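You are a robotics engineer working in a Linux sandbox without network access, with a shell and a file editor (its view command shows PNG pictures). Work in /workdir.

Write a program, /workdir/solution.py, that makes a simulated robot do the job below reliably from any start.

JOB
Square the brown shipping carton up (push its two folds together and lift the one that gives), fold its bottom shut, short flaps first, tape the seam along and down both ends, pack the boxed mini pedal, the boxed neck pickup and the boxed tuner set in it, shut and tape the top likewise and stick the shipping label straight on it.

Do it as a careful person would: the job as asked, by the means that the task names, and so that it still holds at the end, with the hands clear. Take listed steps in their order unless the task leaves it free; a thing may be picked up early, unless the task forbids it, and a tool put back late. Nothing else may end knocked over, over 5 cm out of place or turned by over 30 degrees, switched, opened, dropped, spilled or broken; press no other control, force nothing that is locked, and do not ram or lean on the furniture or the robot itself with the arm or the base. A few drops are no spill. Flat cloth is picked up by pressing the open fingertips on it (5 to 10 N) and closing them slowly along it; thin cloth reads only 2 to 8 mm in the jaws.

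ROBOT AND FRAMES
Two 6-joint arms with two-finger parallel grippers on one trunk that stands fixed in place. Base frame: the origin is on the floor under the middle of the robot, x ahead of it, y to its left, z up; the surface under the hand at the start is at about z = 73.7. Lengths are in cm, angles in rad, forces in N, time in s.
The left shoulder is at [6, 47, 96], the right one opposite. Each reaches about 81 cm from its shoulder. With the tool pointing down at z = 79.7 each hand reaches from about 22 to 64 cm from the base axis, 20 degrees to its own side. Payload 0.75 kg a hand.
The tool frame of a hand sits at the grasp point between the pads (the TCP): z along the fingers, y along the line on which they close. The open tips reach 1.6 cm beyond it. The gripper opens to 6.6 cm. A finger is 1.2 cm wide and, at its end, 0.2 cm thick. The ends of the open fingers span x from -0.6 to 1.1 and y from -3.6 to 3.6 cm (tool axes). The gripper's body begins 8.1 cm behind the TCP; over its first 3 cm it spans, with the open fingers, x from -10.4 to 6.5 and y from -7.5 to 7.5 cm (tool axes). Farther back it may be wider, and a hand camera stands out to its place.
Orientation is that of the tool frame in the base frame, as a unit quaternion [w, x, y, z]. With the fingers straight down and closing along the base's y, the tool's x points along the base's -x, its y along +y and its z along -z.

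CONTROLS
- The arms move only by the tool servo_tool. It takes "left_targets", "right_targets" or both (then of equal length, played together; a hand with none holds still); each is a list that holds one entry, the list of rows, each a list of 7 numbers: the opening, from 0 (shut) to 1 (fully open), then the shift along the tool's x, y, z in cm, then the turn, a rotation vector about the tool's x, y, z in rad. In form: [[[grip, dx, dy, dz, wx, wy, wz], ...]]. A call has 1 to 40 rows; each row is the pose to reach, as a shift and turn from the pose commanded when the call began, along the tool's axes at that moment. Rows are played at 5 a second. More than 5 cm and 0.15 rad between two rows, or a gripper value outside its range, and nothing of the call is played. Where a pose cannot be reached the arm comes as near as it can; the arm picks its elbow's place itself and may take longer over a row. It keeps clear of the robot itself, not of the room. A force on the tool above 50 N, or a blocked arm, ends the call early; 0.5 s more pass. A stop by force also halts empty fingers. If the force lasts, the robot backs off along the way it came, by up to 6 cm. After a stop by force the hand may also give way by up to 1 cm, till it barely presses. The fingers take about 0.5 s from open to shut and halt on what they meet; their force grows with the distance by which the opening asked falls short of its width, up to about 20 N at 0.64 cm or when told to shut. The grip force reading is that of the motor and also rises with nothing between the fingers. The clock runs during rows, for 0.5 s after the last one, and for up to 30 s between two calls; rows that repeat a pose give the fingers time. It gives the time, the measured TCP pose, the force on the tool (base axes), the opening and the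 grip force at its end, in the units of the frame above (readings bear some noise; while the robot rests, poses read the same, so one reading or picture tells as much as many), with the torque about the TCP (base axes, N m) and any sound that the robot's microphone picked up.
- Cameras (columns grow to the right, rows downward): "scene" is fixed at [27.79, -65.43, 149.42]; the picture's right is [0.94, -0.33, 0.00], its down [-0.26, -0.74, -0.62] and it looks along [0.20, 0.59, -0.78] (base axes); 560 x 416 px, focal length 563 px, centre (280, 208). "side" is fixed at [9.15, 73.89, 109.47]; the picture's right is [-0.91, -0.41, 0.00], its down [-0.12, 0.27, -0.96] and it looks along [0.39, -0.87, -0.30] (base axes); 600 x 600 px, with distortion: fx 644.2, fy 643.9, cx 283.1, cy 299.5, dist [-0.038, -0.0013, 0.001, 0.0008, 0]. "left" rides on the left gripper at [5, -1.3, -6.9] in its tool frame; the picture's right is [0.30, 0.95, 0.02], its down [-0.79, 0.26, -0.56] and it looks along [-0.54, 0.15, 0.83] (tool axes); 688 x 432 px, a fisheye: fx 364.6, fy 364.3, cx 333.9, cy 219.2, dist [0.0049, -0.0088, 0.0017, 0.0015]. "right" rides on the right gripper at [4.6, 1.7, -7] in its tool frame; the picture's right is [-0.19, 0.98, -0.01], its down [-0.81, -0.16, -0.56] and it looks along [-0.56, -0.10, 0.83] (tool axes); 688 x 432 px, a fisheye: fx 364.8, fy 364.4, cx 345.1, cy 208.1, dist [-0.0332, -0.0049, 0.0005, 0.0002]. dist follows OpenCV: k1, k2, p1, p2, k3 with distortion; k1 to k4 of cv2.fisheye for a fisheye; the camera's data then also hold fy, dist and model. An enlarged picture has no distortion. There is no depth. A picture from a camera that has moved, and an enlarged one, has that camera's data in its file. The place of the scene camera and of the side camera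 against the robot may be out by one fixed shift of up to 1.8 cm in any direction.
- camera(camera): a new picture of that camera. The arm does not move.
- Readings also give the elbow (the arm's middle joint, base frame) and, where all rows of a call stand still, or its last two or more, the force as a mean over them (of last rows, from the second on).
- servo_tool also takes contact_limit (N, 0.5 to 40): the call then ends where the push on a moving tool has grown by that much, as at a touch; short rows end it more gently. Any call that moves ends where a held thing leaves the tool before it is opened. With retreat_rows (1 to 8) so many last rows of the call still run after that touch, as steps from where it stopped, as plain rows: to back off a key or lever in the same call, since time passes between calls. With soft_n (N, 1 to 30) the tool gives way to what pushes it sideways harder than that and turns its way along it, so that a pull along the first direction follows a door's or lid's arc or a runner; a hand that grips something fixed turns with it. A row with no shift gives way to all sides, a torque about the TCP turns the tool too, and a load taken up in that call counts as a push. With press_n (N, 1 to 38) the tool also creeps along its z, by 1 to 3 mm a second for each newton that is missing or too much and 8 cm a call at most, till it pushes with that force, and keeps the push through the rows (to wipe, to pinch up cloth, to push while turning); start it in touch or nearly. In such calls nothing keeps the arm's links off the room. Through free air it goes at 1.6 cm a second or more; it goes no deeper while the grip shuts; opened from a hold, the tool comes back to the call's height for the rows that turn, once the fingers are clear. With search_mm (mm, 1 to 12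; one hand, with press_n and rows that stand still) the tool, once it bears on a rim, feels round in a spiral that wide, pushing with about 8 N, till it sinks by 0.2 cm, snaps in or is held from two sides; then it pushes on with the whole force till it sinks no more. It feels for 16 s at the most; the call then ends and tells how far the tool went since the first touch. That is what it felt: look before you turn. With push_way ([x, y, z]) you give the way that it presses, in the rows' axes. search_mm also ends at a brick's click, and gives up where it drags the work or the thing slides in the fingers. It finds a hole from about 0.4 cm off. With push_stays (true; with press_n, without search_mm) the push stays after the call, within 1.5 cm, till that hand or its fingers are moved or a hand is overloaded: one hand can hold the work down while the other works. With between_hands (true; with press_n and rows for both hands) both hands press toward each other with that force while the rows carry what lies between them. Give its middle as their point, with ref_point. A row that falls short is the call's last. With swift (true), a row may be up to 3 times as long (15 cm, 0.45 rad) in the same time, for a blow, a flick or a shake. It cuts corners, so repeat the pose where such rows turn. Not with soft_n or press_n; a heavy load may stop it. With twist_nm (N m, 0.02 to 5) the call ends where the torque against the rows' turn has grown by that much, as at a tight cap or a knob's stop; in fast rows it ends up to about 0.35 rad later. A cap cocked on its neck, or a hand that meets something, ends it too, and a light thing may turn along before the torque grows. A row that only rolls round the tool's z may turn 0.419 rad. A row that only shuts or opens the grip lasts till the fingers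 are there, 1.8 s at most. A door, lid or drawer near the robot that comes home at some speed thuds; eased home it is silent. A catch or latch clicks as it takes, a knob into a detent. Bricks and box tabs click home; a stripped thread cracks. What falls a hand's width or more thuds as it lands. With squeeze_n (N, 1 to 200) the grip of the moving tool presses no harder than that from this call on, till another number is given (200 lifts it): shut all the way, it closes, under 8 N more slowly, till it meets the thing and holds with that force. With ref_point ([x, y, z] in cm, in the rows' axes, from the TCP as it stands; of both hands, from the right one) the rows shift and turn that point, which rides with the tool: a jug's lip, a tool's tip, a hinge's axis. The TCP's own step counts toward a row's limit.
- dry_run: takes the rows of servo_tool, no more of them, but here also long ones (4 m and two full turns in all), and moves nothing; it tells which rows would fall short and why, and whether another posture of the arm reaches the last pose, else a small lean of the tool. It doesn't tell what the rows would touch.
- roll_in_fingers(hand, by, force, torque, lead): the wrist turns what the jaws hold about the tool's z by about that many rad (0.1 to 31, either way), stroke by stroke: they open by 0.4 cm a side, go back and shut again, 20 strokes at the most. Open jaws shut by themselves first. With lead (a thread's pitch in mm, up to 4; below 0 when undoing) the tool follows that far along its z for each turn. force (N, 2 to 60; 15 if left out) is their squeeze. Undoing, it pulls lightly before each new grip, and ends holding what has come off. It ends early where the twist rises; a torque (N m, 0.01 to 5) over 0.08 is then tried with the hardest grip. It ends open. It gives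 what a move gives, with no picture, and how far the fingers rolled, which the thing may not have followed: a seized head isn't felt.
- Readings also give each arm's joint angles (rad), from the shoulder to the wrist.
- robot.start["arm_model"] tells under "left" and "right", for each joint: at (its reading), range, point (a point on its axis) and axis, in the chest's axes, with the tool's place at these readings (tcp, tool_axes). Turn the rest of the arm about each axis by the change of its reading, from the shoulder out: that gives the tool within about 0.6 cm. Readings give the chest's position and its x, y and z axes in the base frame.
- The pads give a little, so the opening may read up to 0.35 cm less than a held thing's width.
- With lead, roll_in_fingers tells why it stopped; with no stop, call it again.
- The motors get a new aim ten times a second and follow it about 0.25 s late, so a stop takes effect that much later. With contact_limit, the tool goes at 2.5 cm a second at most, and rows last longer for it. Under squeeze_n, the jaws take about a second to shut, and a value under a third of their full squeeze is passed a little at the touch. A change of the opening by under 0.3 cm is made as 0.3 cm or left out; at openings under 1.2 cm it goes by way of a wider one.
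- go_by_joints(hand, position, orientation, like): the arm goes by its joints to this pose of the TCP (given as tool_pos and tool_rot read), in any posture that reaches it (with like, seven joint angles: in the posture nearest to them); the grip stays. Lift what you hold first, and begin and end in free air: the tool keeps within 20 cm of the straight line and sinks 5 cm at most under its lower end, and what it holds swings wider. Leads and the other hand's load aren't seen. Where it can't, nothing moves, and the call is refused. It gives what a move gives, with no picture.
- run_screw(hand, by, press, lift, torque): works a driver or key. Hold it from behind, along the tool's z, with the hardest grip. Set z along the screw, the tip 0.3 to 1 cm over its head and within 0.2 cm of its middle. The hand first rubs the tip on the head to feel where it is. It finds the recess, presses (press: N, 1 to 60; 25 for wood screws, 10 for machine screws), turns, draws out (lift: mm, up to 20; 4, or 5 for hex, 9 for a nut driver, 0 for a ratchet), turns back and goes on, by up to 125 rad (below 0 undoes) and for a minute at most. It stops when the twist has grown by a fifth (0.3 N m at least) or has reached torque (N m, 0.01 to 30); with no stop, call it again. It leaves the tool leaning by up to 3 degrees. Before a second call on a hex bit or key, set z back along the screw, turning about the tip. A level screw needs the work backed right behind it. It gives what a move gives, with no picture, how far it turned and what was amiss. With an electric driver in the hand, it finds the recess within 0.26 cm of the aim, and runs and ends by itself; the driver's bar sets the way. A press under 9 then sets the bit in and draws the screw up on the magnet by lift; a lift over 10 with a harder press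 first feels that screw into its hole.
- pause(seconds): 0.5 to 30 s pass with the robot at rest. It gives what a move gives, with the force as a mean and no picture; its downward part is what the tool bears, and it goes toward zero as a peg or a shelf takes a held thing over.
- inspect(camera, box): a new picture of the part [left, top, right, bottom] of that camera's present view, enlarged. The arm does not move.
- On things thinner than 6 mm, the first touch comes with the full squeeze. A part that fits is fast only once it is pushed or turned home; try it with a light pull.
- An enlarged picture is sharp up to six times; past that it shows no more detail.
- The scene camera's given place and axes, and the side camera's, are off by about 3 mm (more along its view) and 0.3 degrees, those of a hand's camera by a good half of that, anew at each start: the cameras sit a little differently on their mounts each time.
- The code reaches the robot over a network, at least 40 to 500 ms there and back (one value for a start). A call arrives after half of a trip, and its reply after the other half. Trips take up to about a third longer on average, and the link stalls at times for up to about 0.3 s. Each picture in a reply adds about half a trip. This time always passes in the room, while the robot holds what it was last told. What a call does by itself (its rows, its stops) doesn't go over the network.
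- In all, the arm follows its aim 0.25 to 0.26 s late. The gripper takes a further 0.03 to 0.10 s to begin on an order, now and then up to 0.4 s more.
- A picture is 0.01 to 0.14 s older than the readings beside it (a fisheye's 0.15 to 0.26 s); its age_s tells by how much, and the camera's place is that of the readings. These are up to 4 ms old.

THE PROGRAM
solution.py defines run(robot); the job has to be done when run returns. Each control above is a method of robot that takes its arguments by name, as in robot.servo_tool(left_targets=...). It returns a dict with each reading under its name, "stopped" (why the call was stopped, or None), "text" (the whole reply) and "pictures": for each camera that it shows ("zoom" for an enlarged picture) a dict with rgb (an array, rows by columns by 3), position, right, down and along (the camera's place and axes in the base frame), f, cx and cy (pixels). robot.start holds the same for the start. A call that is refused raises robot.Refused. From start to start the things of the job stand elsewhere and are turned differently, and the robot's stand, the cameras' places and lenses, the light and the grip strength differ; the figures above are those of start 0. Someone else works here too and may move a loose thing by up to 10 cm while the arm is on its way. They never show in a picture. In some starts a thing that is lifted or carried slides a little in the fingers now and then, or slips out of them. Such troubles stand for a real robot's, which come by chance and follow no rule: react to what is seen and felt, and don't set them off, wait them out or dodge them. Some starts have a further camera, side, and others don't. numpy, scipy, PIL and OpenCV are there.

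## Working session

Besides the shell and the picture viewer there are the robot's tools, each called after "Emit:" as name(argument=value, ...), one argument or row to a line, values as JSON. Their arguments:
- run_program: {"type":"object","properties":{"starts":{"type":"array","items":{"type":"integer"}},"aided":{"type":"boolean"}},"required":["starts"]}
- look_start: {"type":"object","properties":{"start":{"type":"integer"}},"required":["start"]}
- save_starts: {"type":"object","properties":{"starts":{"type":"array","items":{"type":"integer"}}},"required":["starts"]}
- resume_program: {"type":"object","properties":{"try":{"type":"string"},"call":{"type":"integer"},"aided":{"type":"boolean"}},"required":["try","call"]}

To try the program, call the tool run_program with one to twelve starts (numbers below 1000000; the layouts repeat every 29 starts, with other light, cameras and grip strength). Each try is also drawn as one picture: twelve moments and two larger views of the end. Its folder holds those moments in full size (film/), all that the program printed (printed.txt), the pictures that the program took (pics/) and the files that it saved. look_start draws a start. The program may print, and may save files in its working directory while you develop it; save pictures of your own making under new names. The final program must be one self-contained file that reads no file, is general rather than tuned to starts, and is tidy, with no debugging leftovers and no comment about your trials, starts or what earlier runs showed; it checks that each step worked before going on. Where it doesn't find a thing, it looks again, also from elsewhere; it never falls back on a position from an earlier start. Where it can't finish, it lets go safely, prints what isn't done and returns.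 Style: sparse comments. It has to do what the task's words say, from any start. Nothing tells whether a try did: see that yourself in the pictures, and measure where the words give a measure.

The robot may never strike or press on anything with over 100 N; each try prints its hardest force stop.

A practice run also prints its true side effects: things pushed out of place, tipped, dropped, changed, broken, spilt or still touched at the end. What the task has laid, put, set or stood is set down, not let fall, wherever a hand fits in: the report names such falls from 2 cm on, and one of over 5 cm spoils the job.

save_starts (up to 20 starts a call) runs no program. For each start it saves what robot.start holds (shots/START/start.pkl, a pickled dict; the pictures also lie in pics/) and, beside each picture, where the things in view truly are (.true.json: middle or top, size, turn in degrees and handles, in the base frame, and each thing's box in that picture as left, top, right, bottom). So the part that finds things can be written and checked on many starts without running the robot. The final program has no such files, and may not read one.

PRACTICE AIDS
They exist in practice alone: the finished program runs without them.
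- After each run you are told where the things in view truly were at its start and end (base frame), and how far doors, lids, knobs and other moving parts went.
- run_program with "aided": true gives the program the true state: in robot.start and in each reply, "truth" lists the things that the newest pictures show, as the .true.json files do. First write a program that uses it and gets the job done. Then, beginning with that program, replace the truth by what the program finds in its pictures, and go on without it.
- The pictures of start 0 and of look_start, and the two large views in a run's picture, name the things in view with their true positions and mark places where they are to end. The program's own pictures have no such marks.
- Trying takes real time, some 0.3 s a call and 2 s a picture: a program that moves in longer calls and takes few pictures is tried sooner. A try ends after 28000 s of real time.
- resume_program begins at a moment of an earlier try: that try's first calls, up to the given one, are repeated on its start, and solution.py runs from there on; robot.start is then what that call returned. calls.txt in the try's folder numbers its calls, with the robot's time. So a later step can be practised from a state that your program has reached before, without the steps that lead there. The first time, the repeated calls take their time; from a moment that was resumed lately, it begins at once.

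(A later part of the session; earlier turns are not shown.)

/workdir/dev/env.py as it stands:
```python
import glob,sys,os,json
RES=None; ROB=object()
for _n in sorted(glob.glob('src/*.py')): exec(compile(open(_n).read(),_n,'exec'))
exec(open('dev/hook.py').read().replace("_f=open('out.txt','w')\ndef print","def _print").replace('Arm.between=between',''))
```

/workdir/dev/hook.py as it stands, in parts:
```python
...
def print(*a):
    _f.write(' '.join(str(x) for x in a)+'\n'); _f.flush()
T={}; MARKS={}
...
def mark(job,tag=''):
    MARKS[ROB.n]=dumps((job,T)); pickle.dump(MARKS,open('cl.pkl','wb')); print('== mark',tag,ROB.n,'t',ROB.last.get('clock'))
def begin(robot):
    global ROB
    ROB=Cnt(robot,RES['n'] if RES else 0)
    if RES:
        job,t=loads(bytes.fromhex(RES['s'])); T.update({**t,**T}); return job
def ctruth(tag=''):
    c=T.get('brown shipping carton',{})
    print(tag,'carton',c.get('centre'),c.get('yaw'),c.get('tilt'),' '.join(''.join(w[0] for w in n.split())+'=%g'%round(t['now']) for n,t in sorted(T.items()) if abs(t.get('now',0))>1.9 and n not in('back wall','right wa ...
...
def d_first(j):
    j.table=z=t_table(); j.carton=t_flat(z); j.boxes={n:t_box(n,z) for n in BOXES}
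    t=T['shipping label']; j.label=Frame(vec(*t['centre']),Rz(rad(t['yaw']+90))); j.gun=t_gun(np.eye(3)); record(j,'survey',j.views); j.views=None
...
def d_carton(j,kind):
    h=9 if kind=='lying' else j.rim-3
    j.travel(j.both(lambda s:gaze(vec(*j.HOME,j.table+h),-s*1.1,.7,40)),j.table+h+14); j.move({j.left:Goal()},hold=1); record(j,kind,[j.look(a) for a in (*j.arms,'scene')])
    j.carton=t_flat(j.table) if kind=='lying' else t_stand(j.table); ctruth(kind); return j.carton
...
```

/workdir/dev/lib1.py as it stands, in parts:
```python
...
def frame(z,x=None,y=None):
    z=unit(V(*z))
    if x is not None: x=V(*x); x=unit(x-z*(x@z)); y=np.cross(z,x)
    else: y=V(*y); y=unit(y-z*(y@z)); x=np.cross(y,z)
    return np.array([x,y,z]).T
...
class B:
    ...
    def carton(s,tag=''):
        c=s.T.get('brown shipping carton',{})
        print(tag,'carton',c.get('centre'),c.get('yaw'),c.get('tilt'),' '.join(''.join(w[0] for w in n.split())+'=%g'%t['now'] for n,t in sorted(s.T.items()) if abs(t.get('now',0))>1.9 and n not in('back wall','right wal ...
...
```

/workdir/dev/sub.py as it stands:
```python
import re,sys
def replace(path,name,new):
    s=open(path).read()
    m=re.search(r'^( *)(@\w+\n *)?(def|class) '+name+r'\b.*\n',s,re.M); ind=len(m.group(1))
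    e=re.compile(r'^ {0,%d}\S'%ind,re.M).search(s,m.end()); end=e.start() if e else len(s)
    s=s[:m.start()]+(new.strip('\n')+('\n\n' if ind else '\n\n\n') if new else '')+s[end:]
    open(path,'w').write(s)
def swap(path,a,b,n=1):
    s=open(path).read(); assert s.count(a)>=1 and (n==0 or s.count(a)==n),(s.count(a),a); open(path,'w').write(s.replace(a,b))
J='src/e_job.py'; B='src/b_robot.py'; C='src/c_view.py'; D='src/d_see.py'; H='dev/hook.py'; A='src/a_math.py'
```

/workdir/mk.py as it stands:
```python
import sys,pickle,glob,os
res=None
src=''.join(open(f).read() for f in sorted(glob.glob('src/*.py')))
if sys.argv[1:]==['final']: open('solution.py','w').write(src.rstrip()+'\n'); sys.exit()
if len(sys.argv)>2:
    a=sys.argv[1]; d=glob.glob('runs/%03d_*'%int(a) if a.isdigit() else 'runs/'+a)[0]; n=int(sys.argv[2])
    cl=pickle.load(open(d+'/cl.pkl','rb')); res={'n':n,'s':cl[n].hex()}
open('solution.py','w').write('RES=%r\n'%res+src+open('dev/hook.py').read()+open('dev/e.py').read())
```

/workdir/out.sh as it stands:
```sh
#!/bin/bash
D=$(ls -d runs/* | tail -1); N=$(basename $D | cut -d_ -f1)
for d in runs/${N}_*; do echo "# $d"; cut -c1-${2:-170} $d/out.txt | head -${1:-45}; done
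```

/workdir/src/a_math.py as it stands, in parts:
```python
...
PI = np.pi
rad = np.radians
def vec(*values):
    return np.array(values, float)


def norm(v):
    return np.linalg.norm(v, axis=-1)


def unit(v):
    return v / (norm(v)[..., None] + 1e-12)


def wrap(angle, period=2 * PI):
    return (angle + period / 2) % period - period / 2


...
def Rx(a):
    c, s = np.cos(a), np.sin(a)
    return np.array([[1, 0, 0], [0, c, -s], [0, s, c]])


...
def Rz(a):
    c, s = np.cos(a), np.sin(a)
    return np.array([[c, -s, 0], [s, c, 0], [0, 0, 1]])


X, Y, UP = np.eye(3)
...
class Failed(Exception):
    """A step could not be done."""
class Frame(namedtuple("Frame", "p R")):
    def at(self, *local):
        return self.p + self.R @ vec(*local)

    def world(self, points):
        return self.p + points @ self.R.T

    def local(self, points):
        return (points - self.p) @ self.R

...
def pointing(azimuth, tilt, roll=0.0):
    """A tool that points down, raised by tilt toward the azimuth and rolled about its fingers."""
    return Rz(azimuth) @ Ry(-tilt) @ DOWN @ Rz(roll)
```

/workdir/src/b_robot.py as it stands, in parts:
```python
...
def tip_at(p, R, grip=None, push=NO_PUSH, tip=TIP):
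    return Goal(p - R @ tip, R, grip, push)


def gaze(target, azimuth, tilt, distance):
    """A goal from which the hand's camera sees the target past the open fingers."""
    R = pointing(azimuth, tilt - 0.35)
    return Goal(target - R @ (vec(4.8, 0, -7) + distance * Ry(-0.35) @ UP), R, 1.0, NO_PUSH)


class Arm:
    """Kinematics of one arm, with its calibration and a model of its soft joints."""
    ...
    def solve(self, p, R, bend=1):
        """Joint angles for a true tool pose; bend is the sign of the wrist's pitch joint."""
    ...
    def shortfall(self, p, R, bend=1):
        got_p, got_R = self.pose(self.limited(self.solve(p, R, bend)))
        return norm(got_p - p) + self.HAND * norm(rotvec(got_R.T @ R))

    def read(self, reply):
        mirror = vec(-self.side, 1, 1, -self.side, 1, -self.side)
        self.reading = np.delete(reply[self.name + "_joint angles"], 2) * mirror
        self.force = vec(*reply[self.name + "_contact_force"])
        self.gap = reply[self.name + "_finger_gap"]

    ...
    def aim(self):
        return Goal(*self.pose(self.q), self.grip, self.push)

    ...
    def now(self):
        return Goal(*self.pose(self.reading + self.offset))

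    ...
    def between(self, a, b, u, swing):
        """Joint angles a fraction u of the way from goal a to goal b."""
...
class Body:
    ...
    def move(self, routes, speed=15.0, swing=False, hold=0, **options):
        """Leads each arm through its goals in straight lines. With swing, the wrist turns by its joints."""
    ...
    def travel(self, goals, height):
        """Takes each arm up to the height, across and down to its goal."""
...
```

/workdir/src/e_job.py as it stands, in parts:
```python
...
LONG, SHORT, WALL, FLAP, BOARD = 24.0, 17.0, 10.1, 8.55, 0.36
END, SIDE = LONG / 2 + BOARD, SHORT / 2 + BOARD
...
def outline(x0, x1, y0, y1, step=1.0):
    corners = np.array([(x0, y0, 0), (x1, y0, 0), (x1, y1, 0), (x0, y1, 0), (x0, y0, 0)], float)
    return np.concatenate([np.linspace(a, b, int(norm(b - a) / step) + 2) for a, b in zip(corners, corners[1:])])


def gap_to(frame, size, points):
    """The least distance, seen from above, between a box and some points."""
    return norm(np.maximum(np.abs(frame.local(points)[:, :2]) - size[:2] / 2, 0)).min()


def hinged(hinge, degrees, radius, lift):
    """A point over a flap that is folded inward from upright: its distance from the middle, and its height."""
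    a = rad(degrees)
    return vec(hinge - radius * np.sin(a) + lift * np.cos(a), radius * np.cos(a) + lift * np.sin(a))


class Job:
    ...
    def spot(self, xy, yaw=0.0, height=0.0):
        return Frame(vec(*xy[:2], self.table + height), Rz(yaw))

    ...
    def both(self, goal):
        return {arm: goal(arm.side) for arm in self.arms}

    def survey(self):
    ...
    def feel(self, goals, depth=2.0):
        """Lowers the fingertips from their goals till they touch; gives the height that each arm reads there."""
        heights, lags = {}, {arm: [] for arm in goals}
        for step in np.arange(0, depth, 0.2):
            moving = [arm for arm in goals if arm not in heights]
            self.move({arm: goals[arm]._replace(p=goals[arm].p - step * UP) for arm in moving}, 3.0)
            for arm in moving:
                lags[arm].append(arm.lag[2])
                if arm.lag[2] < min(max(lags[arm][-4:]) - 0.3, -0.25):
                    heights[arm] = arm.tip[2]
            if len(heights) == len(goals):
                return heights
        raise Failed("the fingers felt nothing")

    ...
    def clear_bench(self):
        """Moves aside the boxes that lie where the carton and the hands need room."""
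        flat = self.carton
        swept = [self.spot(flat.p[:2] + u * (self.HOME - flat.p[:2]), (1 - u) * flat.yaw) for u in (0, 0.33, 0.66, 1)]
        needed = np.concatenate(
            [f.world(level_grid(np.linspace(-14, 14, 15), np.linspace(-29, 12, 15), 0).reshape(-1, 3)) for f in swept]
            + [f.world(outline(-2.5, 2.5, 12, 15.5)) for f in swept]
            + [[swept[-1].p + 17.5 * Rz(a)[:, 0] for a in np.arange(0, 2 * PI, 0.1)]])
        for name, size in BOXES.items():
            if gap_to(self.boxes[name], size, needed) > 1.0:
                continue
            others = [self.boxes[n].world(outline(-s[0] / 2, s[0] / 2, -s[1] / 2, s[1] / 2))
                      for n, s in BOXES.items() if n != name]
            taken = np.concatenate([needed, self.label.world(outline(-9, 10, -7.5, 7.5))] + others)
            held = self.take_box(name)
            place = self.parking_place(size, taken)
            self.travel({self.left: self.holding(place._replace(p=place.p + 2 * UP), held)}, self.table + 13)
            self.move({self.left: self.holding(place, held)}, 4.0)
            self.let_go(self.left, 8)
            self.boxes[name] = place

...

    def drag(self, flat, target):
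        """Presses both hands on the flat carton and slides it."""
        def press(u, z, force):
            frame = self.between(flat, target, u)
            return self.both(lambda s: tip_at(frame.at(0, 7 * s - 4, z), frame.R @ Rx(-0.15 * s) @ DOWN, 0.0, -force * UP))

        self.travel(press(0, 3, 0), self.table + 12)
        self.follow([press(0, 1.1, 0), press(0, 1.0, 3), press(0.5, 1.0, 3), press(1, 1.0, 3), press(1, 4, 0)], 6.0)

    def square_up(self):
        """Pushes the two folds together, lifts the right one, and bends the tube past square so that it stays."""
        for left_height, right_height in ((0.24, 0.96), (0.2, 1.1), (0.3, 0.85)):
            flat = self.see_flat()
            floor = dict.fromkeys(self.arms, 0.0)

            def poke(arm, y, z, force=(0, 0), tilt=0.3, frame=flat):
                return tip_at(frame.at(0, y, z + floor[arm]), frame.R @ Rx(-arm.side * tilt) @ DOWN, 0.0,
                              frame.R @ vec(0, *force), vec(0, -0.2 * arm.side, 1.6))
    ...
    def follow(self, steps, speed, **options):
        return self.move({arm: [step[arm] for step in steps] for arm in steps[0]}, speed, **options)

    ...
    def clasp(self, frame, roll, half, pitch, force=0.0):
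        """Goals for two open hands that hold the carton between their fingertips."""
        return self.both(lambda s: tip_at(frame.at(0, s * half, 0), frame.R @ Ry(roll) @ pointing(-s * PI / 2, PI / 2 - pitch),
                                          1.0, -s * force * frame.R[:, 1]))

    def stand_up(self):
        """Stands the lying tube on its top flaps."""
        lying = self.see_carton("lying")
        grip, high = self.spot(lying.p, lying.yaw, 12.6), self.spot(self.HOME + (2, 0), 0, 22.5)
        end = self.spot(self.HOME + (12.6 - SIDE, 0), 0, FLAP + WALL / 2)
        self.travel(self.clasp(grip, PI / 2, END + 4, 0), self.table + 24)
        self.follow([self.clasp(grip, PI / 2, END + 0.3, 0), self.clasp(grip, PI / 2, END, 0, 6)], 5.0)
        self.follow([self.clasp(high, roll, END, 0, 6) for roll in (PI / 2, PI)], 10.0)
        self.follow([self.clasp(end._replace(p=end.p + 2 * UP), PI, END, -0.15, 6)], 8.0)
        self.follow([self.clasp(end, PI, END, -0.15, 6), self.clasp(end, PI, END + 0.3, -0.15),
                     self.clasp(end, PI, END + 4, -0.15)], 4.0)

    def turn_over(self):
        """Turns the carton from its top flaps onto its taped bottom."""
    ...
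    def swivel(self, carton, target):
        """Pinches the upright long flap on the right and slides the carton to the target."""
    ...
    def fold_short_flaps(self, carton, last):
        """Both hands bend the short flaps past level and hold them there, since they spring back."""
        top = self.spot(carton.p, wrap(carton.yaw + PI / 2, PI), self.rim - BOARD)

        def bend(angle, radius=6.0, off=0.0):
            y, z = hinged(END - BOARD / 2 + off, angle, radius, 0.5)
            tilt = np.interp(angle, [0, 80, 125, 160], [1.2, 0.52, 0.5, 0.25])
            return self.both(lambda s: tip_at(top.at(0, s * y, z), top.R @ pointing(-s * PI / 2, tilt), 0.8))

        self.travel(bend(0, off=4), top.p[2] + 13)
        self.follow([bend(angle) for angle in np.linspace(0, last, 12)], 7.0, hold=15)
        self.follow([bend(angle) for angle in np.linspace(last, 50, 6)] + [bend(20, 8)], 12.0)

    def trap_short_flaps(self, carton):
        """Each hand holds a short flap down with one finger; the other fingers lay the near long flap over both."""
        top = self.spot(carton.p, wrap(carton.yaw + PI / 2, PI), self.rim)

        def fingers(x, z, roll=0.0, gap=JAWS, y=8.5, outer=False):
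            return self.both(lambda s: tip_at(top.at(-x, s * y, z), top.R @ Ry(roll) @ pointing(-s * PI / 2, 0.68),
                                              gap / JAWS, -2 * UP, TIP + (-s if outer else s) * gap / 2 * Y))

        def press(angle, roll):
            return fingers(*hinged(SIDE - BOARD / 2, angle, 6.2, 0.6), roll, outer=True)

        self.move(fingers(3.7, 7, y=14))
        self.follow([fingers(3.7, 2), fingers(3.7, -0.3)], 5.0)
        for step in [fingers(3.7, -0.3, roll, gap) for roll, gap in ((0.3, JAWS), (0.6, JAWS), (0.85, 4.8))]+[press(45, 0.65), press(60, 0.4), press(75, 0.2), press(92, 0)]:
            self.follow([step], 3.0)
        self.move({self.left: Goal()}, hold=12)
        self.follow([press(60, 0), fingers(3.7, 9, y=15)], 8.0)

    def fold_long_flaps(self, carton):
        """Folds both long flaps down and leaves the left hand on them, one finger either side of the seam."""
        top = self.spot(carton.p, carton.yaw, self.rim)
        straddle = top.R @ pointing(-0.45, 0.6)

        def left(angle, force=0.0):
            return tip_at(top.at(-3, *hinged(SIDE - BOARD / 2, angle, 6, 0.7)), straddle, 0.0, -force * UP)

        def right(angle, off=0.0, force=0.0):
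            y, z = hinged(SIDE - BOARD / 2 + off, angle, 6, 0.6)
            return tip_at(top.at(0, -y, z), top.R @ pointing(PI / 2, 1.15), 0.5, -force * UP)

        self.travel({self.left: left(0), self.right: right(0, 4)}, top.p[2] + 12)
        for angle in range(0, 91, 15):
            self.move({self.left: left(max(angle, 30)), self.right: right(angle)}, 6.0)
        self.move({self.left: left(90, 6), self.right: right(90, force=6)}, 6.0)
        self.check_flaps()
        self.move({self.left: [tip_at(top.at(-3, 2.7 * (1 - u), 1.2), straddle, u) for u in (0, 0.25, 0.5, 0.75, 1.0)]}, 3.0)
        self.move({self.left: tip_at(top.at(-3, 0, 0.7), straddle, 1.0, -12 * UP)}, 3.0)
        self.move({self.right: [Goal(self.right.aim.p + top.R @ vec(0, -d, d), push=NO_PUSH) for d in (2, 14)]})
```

Emit:
resume_program(
  try="040_start2",
  call=27,
  aided=true,
)

```text
start 2: the program ran to its end; ended at 25 s after 0 calls; force stops 0; side effects: none; picture: runs/054_start2/film.png
truly, at the start (base frame, cm): brown shipping carton middle [42.6, -10.9, 73.9], turned -100.0 degrees; boxed mini pedal middle [33.5, 19.7, 75.9], turned -99.0 degrees; brown shipping carton inside top [38.2, -10.1, 82.6], turned -100.0 degrees; boxed neck pickup middle [50.5, 23.7, 75.6], turned 85.0 degrees; boxed tuner set middle [41.8, 20.6, 75.7], turned 70.0 degrees; shipping label middle [61.8, 20.1, 81.3], turned -74.0 degrees; brown shipping carton left bottom flap middle [34.3, -5.8, 74.6], turned to 0.0 degrees (shut 90.0, open 0.0); brown shipping carton front bottom flap middle [33.3, -9.2, 73.9], turned to 0.0 degrees (shut 90.0, open 0.0); brown shipping carton left wall middle [43.2, -7.4, 74.6], turned to 2.0 degrees (shut 90.0, open 0.0); brown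 shipping carton back bottom flap middle [30.3, -25.9, 74.9], turned to 0.0 degrees (shut 90.0, open 0.0); brown shipping carton right bottom flap middle [30.0, -29.4, 74.2], turned to -0.0 degrees (shut 90.0, open 0.0); brown shipping carton back wall middle [39.5, -27.6, 74.9], turned to 178.0 degrees (shut 90.0, open 0.0); brown shipping carton left top flap middle [52.0, -9.1, 74.6], turned to 0.0 degrees (shut 90.0, open 0.0); brown shipping carton front top flap middle [51.8, -12.6, 73.9], turned to 0.0 degrees (shut 90.0, open 0.0); power lead middle [42.6, 35.1, 74.0]; brown shipping carton right wall middle [38.9, -31.1, 74.2], turned to 2.0 degrees (shut 90.0, open 0.0)
truly, at the end (base frame, cm): brown shipping carton middle [42.6, -10.9, 73.9], turned -100.0 degrees; boxed mini pedal middle [33.5, 19.7, 75.9], turned -99.0 degrees; brown shipping carton inside top [38.2, -10.1, 82.6], turned -100.0 degrees; boxed neck pickup middle [50.5, 23.7, 75.6], turned 85.0 degrees; boxed tuner set middle [41.8, 20.6, 75.7], turned 70.0 degrees; shipping label middle [61.8, 20.1, 81.3], turned -74.0 degrees; brown shipping carton left wall middle [43.2, -7.4, 74.6], turned to 2.0 degrees (shut 90.0, open 0.0); brown shipping carton front top flap middle [51.8, -12.6, 73.9], turned to 0.0 degrees (shut 90.0, open 0.0); brown shipping carton left top flap middle [52.0, -9.1, 74.6], turned to 0.0 degrees (shut 90.0, open 0.0); brown shipping carton back wall middle [39.5, -27.6, 74.9], turned to 178.0 degrees (shut 90.0, open 0.0); brown shipping carton front bottom flap middle [33.3, -9.2, 73.9], turned to 0.0 degrees (shut 90.0, open 0.0); brown shipping carton left bottom flap middle [34.3, -5.8, 74.6], turned to 0.0 degrees (shut 90.0, open 0.0); brown shipping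 carton back top flap middle [48.7, -29.3, 74.9], turned to 0.0 degrees (shut 90.0, open 0.0); brown shipping carton back bottom flap middle [30.3, -25.9, 74.9], turned to 0.0 degrees (shut 90.0, open 0.0); brown shipping carton right wall middle [38.9, -31.1, 74.2], turned to 2.0 degrees (shut 90.0, open 0.0); brown shipping carton right top flap middle [47.7, -32.7, 74.2], turned to -0.0 degrees (shut 90.0, open 0.0)
truly, parts that move: brown shipping carton left bottom flap turns from 90 (shut) to 0 (open) degrees: 0 at the start, 0 to 0 on the way, 0 at the end; brown shipping carton front bottom flap turns from 90 (shut) to 0 (open) degrees: 0 at the start, 0 to 0 on the way, 0 at the end; brown shipping carton left wall turns from 90 (shut) to 0 (open) degrees: 2 at the start, 2 to 2 on the way, 2 at the end; brown shipping carton back bottom flap turns from 90 (shut) to 0 (open) degrees: 0 at the start, 0 to 0 on the way, 0 at the end; brown shipping carton right bottom flap turns from 90 (shut) to 0 (open) degrees: -0 at the start, -0 to -0 on the way, -0 at the end; brown shipping carton back wall turns from 90 (shut) to 0 (open) degrees: 178 at the start, 178 to 178 on the way, 178 at the end; brown shipping carton left top flap turns from 90 (shut) to 0 (open) degrees: 0 at the start, 0 to 0 on the way, 0 at the end; brown shipping carton front top flap turns from 90 (shut) to 0 (open) degrees: 0 at the start, 0 to 0 on the way, 0 at the end
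```

```bash
cd /workdir && ./out.sh 45 200
```

```text
# runs/054_start2
  CLIP 27 left 4.0 [-0.95  1.17  0.31 -0.11  1.55 -0.78]
^^^^^^^^^^^^^^^^^^^^^^^^^^^^^^^^^^^
  File "solution.py", line 285, in move
    qs = {a: [a.between(here[a], there[a], u, swing) for u in us] for a in routes}
              ~~~~~~~~~^^^^^^^^^^^^^^^^^^^^^^^^^^^^^
  File "solution.py", line 787, in between
    assert d<7
           ^^^
AssertionError
```

```bash
cd /workdir && python3 - <<'E'
exec(open('dev/sub.py').read())
replace(J,'drag','''
    def drag(self, flat, target):
        """Presses both hands on the flat carton and slides it."""
        def press(u, z, force):
            places = self.both(lambda s: self.between(flat, target, u).at(0, 9 * s, z - 0.2 * s))
            return {arm: tip_at(p, arm.upright(p), 0.0, -force * UP) for arm, p in places.items()}

        self.travel(press(0, 3, 0), self.table + 12)
        self.follow([press(0, 1.2, 0)] + [press(u, 1.1, 3) for u in np.linspace(0, 1, 5)] + [press(1, 4, 0)], 6.0)
''')
swap(B,'''    def read(self, reply):''','''    def bearing(self, p):
        return np.arctan2(*(p - self.shoulder)[1::-1])

    def upright(self, p):
        """The most upright tool whose tips reach a point with ease."""
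        tools = [pointing(self.bearing(p), tilt) for tilt in np.arange(0, 1.3, 0.02)]
        return next((R for R in tools if norm(p - 21.6 * R[:, 2] - self.shoulder) < 57), tools[-1])

    def read(self, reply):''')
E
python3 mk.py 040_start2 27
```

```text
(no output)
```

Emit:
resume_program(
  try="040_start2",
  call=27,
  aided=true,
)

```text
start 2: the program ran to its end; ended at 106 s after 66 calls; force stops 0; side effects: the hand isn't clear of ship box; picture: runs/055_start2/film.png
truly, at the start (base frame, cm): brown shipping carton middle [42.6, -10.9, 73.9], turned -100.0 degrees; boxed mini pedal middle [33.5, 19.7, 75.9], turned -99.0 degrees; brown shipping carton inside top [38.2, -10.1, 82.6], turned -100.0 degrees; boxed neck pickup middle [50.5, 23.7, 75.6], turned 85.0 degrees; boxed tuner set middle [41.8, 20.6, 75.7], turned 70.0 degrees; shipping label middle [61.8, 20.1, 81.3], turned -74.0 degrees; brown shipping carton left bottom flap middle [34.3, -5.8, 74.6], turned to 0.0 degrees (shut 90.0, open 0.0); brown shipping carton front bottom flap middle [33.3, -9.2, 73.9], turned to 0.0 degrees (shut 90.0, open 0.0); brown shipping carton left wall middle [43.2, -7.4, 74.6], turned to 2.0 degrees (shut 90.0, open 0.0); brown shipping carton back bottom flap middle [30.3, -25.9, 74.9], turned to 0.0 degrees (shut 90.0, open 0.0); brown shipping carton right bottom flap middle [30.0, -29.4, 74.2], turned to -0.0 degrees (shut 90.0, open 0.0); brown shipping carton back wall middle [39.5, -27.6, 74.9], turned to 178.0 degrees (shut 90.0, open 0.0); brown shipping carton left top flap middle [52.0, -9.1, 74.6], turned to 0.0 degrees (shut 90.0, open 0.0); brown shipping carton front top flap middle [51.8, -12.6, 73.9],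 turned to 0.0 degrees (shut 90.0, open 0.0); power lead middle [42.6, 35.1, 74.0]; brown shipping carton right wall middle [38.9, -31.1, 74.2], turned to 2.0 degrees (shut 90.0, open 0.0)
truly, at the end (base frame, cm): brown shipping carton middle [38.0, -6.8, 73.9], turned -95.0 degrees; boxed mini pedal middle [33.5, 19.7, 75.9], turned -99.0 degrees; brown shipping carton inside top [33.5, -6.4, 82.6], turned -95.0 degrees; boxed neck pickup middle [50.5, 23.7, 75.6], turned 85.0 degrees; boxed tuner set middle [41.8, 20.6, 75.7], turned 70.0 degrees; shipping label middle [61.8, 20.1, 81.3], turned -74.0 degrees; brown shipping carton left wall middle [38.3, -3.3, 74.6], turned to 2.0 degrees (shut 90.0, open 0.0); brown shipping carton right wall middle [36.0, -27.3, 74.2], turned to 2.0 degrees (shut 90.0, open 0.0); brown shipping carton left bottom flap middle [29.3, -2.5, 74.6], turned to -0.0 degrees (shut 90.0, open 0.0); brown shipping carton back wall middle [36.4, -23.7, 74.9], turned to 178.0 degrees (shut 90.0, open 0.0); brown shipping carton left top flap middle [47.2, -4.2, 74.6], turned to -0.0 degrees (shut 90.0, open 0.0); brown shipping carton right bottom flap middle [27.1, -26.4, 74.2], turned to -0.1 degrees (shut 90.0, open 0.0); brown shipping carton front bottom flap middle [28.6, -6.0, 73.9], turned to 0.1 degrees (shut 90.0, open 0.0); brown shipping carton back top flap middle [45.7, -24.6, 74.9], turned to 0.0 degrees (shut 90.0, open 0.0); brown shipping carton front top flap middle [47.3, -7.7, 73.9], turned to 0.0 degrees (shut 90.0, open 0.0); brown shipping carton back bottom flap middle [27.0, -22.9, 74.9], turned to 0.0 degrees (shut 90.0, open 0.0)
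truly, parts that move: brown shipping carton left bottom flap turns from 90 (shut) to 0 (open) degrees: 0 at the start, 0 to 0 on the way, -0 at the end; brown shipping carton front bottom flap turns from 90 (shut) to 0 (open) degrees: 0 at the start, 0 to 0.1 on the way, 0.1 at the end; brown shipping carton left wall turns from 90 (shut) to 0 (open) degrees: 2 at the start, 2 to 9.3 on the way, 2 at the end; brown shipping carton back bottom flap turns from 90 (shut) to 0 (open) degrees: 0 at the start, 0 to 0 on the way, 0 at the end; brown shipping carton right bottom flap turns from 90 (shut) to 0 (open) degrees: -0 at the start, -0.1 to -0 on the way, -0.1 at the end; brown shipping carton back wall turns from 90 (shut) to 0 (open) degrees: 178 at the start, 170.7 to 178 on the way, 178 at the end; brown shipping carton left top flap turns from 90 (shut) to 0 (open) degrees: 0 at the start, 0 to 0 on the way, -0 at the end; brown shipping carton front top flap turns from 90 (shut) to 0 (open) degrees: 0 at the start, 0 to 0 on the way, 0 at the end
```

```bash
cd /workdir && ./out.sh 45 200
```

```text
# runs/055_start2
28 [42.6, -10.9, 73.9] -100.0 0  [ 0.   0.2 -0.7] [-0.1 -0.1 -0.2]
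29 [37.3, -6.9, 73.9] -95.0 0  [-0.4 -0.6  0.5] [-0.5  0.6  0.3]
== mark drag 29 t 32.2
[np.float64(0.1687243783633363), np.float64(0.01504869529868813)]
0.3 0.96 at [0.25, 0.78] d 41.36 9:2.0 12:2.0 15:5.7 41.19 l lag=[-0.1  0.1 -0.1] F=[-8. 25.  4.] r lag=[-0.2  0.  -0.1] F=[  6. -15.  -5.]
 carton [37.3, -6.9, 73.9] -95.0 0 lw=2
0.15 0.96 at [0.16, 0.84] d 41.36 9:2.0 12:2.0 15:2.0 18:9.3 41.11 l lag=[-0.2  0.2 -0.2] F=[-0. 22.  6.] r lag=[-0.1  0.  -0.1] F=[  3. -19.  -6.]
 carton [37.4, -6.9, 73.9] -95.0 0 lw=2
0.3 0.8 at [0.3, 0.6] d 41.33 9:2.0 12:2.0 15:2.0 18:2.0 21:2.0 23:2.0 41.14 l lag=[ 0.   0.1 -0.1] F=[ 4. 23.  0.] r lag=[-0. -0. -0.] F=[  3. -24.  -0.]
 carton [37.6, -6.8, 73.9] -95.0 0 lw=2
0.3 1.1 at [0.27, 0.81] d 41.30 9:2.0 12:2.5 15:9.1 41.15 l lag=[-0.   0.1 -0.2] F=[-0. 18.  4.] r lag=[ 0.1  0.  -0. ] F=[  2. -15.  -4.]
 carton [37.8, -6.9, 73.9] -95.0 0 lw=2
0.15 0.8 at [0.05, 0.74] d 41.38 9:2.0 12:2.0 15:2.0 18:2.0 21:8.8 41.1 l lag=[-0.   0.2 -0.2] F=[ 5. 21.  5.] r lag=[0.1 0.1 0. ] F=[ -5. -24.  -2.]
 carton [37.9, -6.9, 73.9] -95.0 0 lw=2
0.42 0.96 at [0.51, 0.72] d 41.35 9:2.0 12:2.0 15:2.0 18:2.0 21:2.0 23:2.0 41.14 l lag=[-0.   0.1 -0.2] F=[-4. 30.  3.] r lag=[ 0.1 -0.   0. ] F=[ -2. -24.  -1.]
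 carton [38.0, -6.8, 73.9] -95.0 0 lw=2
```

```bash
cd /workdir && python3 - <<'E'
exec(open('dev/sub.py').read())
replace(J,'drag','')
replace(J,'square_up','''
    def opening_place(self):
        """A place for the flat carton that is near the robot, where the arms push hardest."""
        others = np.concatenate([self.gun.world(GUN_OUTLINE), self.label.world(FEEDER_OUTLINE)])

        def cost(place):
            x, y = np.concatenate([self.between(self.carton, place, u).local(others) for u in (0.33, 0.66, 1)]).T[:2]
            fingers = np.minimum(4 - np.abs(x), 27 - np.abs(y + 8.5))
            board = np.minimum(15 - np.abs(x), 22 - np.abs(y + 8.5))
            return place.p[0] + 0.3 * place.p[1] + 15 * abs(place.yaw) + np.maximum(fingers, board).clip(0).sum()

        return min((self.spot((x, y), yaw) for x in range(36, 44, 2) for y in range(-12, 4)
                    for yaw in (-0.15, 0, 0.15)), key=cost)

    def poke(self, arm, frame, y, z, force=(0, 0), tilt=0.3):
        """The goal for the edge of the shut fingertips, used like a chisel on a fold."""
        p, R = frame.at(0, y, z + self.floor[arm]), frame.R @ Rx(-arm.side * tilt)
        forward = np.clip((norm(p + 21.6 * R[:, 2] - arm.shoulder) - 58) / 13, 0, 0.5)
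        return tip_at(p, R @ pointing(0, forward), 0.0, frame.R @ vec(0, *force), vec(0, -0.2 * arm.side, 1.6))

    def folds(self, frame, angle, force=0.0, slack=0.0):
        """Goals for both hands on the two folds of the carton when it has opened by an angle."""
        lean = np.interp(angle, [55, 93], [0.3, 0.76])
        y, z = -LONG / 2 - SHORT * np.cos(rad(angle)), BOARD + SHORT * np.sin(rad(angle))
        push = force * unit(vec(LONG / 2 - y, -z))
        return {self.left: self.poke(self.left, frame, LONG / 2 + slack, 0.3, (-push[0], 0), lean),
                self.right: self.poke(self.right, frame, y - slack, z, push, min(lean, 0.55))}

    def seat_on_folds(self, flat, nudge):
        """Sets the fingertips level with the two creases; a little higher or lower, the carton stays flat."""
        def beside(z):
            return {self.left: self.poke(self.left, flat, 13.3, z), self.right: self.poke(self.right, flat, -30.3, z)}

        self.floor = dict.fromkeys(self.arms, 0.0)
        self.travel(beside(2), self.table + 12)
        felt = self.feel(beside(0.7))
        if max(abs(z - self.table) for z in felt.values()) > 0.65:
            return False
        for (arm, z), extra in zip(felt.items(), nudge):
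            self.floor[arm] = z - self.table - 0.06 - 0.6 * abs(arm.aim.R[2, 0]) + extra
        wanted = self.folds(flat, 2)
        for _ in range(4):
            self.follow([self.folds(flat, 2, slack=1.2), self.folds(flat, 2, slack=0.3), self.folds(flat, 2, 3)], 2.5)
            errors = {arm: wanted[arm].p[2] - arm.now.p[2] for arm in self.arms}
            if max(map(abs, errors.values())) < 0.08:
                break
            self.move(self.folds(flat, 2, slack=1.0), 2.5)
            self.floor = {arm: self.floor[arm] + np.clip(errors[arm], -0.3, 0.3) for arm in self.arms}
        return abs(self.span() - 41.35) < 0.7

    def span(self):
        return norm(self.left.tip - self.right.tip)

    def open_tube(self):
        """Pushes the two folds together and lifts the right one; gives the carton's frame."""
        for nudge in ((0, 0), (-0.08, 0.08), (0.06, 0.1), (0, -0.1), (-0.1, 0), (0.1, 0), (0, 0.18), (0, 0)):
            flat = self.see_flat()
            place = self.opening_place()
            if self.seat_on_folds(flat, nudge):
                self.follow([self.folds(self.between(flat, place, u), 2, 5) for u in np.linspace(0, 1, 4)], 6.0)
                flat, most = place, 640 / (place.p[0] - 6 + 29 * abs(place.yaw))
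                steps = ((9, 7), (9, 13), (11, most), (20, 9), (35, 6))
                if (all(self.move(self.folds(flat, *step), 3.5) and self.span() > 38.6 for step in steps)
                        and self.span() < 40.2):
                    return flat
                self.follow([self.folds(flat, 6, 4), self.folds(flat, 2, 3)], 5.0)
            self.move(self.folds(flat, 2, slack=1.5), 4.0)
        raise Failed("the carton would not open")

    def square_up(self):
        """Opens the carton and bends the tube past square, so that it stays when it springs back."""
        flat = self.open_tube()
        home = self.spot((36, max(self.gun.world(GUN_OUTLINE)[:, 1].max() + 17, -17)))
        self.follow([self.folds(flat, angle, 6) for angle in (45, 55)]
                    + [self.folds(home, angle, 6) for angle in (55, 68, 80, 93)], 6.0)

        def corner(angle, force):
            return self.poke(self.right, home, -LONG / 2 - SHORT * np.cos(rad(angle)),
                             BOARD + SHORT * np.sin(rad(angle)), (0, -force), 0.45)

        self.move({self.right: corner(96, 15)}, 4.0)
        self.move({self.left: [self.poke(self.left, home, y, z, tilt=0.76)
                               for y, z in ((12.7, 0.6), (15, 8), (34, 22))]}, 10.0)
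        self.move({self.right: [corner(*step) for step in ((103, 14), (111, 12), (120, 10), (130, 9), (142, 8))]},
                  6.0, hold=25)
        ctruth('bent')
        self.move({self.right: [corner(angle, 5) for angle in (130, 118, 106, 95, 87)]}, 6.0)
        self.move({self.right: [self.poke(self.right, home, y, z, tilt=0.55) for y, z in ((-13.5, 19.5), (-20, 24))]}, 8.0)
        self.carton = home
''')
swap(J,'''        flat = self.carton
        swept = [self.spot(flat.p[:2] + u * (self.HOME - flat.p[:2]), (1 - u) * flat.yaw) for u in (0, 0.33, 0.66, 1)]''','''        swept = [self.between(self.carton, self.opening_place(), u) for u in (0, 0.33, 0.66, 1)]''')
swap(J,'''[[swept[-1].p + 17.5 * Rz(a)[:, 0]''','''[[self.spot(self.HOME, a).at(17.5, 0, 0)''')
swap(J,'''outline(-2.5, 2.5, 12, 15.5)''','''outline(-2.5, 2.5, 12, 16.5)''')
swap(J,'''self.label.world(outline(-9, 10, -7.5, 7.5))''','''self.label.world(FEEDER_OUTLINE)''')
swap(J,'''def gap_to(''','''GUN_OUTLINE = np.concatenate([outline(-15.4, -2, -3, -0.5), outline(-2, 9, -5, 6.3), outline(9, 15.4, -6.3, 0)])
FEEDER_OUTLINE = outline(-6, 9, -6.5, 6.5)


def gap_to(''')
swap(J,'''            if len(heights) == len(goals):
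                return heights''','''            if len(heights) == len(goals):
                return {arm: heights[arm] for arm in goals}''')
swap(J,'''7.0, hold=15)''','''7.0, hold=25)
        ctruth('bent')''')
replace(J,'trap_short_flaps','')
swap(J,'''        def left(angle, force=0.0):
            return tip_at(top.at(-3, *hinged(SIDE - BOARD / 2, angle, 6, 0.7))''','''        def left(angle, off=0.0, force=0.0):
            return tip_at(top.at(-3, *hinged(SIDE - BOARD / 2 + off, angle, 6, 0.7))''')
swap(J,'''left(0), self.right''','''left(0, 4), self.right''')
swap(J,'''left(max(angle, 30))''','''left(angle)''')
swap(J,'''left(90, 6)''','''left(90, force=6)''')
swap(H,'''gaze(vec(*j.HOME,j.table+h),-s*1.1,.7,40)''','''gaze(vec(*j.carton.p[:2],j.table+h),-s*1.1,.7,40)''')
swap(J,'''                     self.clasp(end, PI, END + 4, -0.15)], 4.0)
''','''                     self.clasp(end, PI, END + 4, -0.15)], 4.0)
        self.carton = self.spot(end.p, PI / 2)
''')
E
cat dev/k8.py | cut -c1-220
python3 - <<'E'
exec(open('/workdir/dev/env.py').read())
L=Arm('left');R=Arm('right')
# long-flap fold geometry of the left hand
for az,tilt in((-.45,.6),(-1.0,.9),(-1.57,1.15),(-1.2,.9)):
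  for z in (93,85):
    g=tip_at(vec(37,-3,z),pointing(az,tilt)); print(az,tilt,z,L.solve(g.p,g.R),round(L.shortfall(g.p,g.R),1))
E
```

```text
exec(open('dev/env.py').read())
r=Arm('right'); HG=np.array([[0,0,-1.],[1,0,0],[0,-1,0]]).T
def path(C,yaw,top,l0,l1,t=.3):
    A=Rz(yaw); P=[(13.6,z,-.05) for z in np.linspace(-6,1.2,4)]+[(x,1.25,np.interp(x,[l1,l0],[1.0,0])) for x in np.linspace(12,-12,25)]+[(-13.6,z,1.0) for z in np.linspace(0,-6.5,5)]+[(-13.6,-6.5,l) for l in (.9,.8,.7)]
    o=[]
    for x,z,l in P:
        G=A@Ry(-l)@HG; p=vec(*C,74+top)+A@vec(x,0,z)+G@vec(-19.1,3.25,-1); R=G@Ry(-t)@DOWN
        o.append((p,R))
    return o
if __name__=='__main__':
  for C,yaw,top in(((36,-8),0,18.95),((36,-8),-.3,18.95),((38,-8),0,10.8),((36,-8),.3,18.95)):
    P=path(C,yaw,top,12,-10); print(C,yaw,top)
    for i in(0,4,10,16,22,28,33,36):
        p,R=P[i]; print(i,np.degrees(r.solve(p,R,1)).round(),np.degrees(r.solve(p,R,-1))[3:].round(),(p-20*R[:,2]).round())
-0.45 0.6 93 [-1.15  0.52  1.33  0.49  0.87 -0.94] 0.0
-0.45 0.6 85 [-1.15  0.63  1.43  0.6   0.7  -1.09] 0.0
-1.0 0.9 93 [-1.02  0.36  1.75  0.14  0.13 -0.15] 0.0
-1.0 0.9 85 [-1.02  0.52  1.81  2.94  0.09 -2.96] 0.0
-1.57 1.15 93 [-0.77  0.49  1.73 -1.65  0.71  2.08] 0.0
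-1.57 1.15 85 [-0.77  0.66  1.74 -1.86  0.75  2.36] 0.0
-1.2 0.9 93 [-0.94  0.37  1.73 -0.93  0.25  1.08] 0.0
-1.2 0.9 85 [-0.94  0.53  1.79 -1.86  0.21  2.03] 0.0
```

```bash
cd /workdir && cat > dev/e.py <<'E'
def run(robot):
  try:
    begin(robot); j=Job(ROB); j.survey(); d_first(j); mark(j,'survey'); print(j.opening_place().p,j.opening_place().yaw)
    j.clear_bench(); mark(j,'clear'); print({n:(f.p.round()[:2].tolist(),T['boxed '+n]['centre']) for n,f in j.boxes.items()})
    f=j.seat_on_folds
    def seat(*a): r=f(*a); print('seat',ROB.n,r,round(j.span(),2),[round(float(x),2) for x in j.floor.values()]); return r
    Job.seat_on_folds=lambda s,*a:seat(*a)
    j.square_up(); mark(j,'square'); assert T['left wall']['now']>70
    j.stand_up(); mark(j,'stand'); assert T['left wall']['now']>75
    j.fold_short_flaps(j.see_carton('open'),160); mark(j,'short')
    c=j.see_carton('half'); j.swivel(j.spot(c.p,wrap(c.yaw+PI/2,PI)-PI/2),j.spot(j.HOME)); mark(j,'swivel')
    c=j.see_carton('half'); j.fold_long_flaps(j.spot(c.p,wrap(c.yaw,PI))); ctruth(); mark(j,'long')
  except Exception: print(traceback.format_exc()[-200:])
E
python3 mk.py
```

```text
(no output)
```

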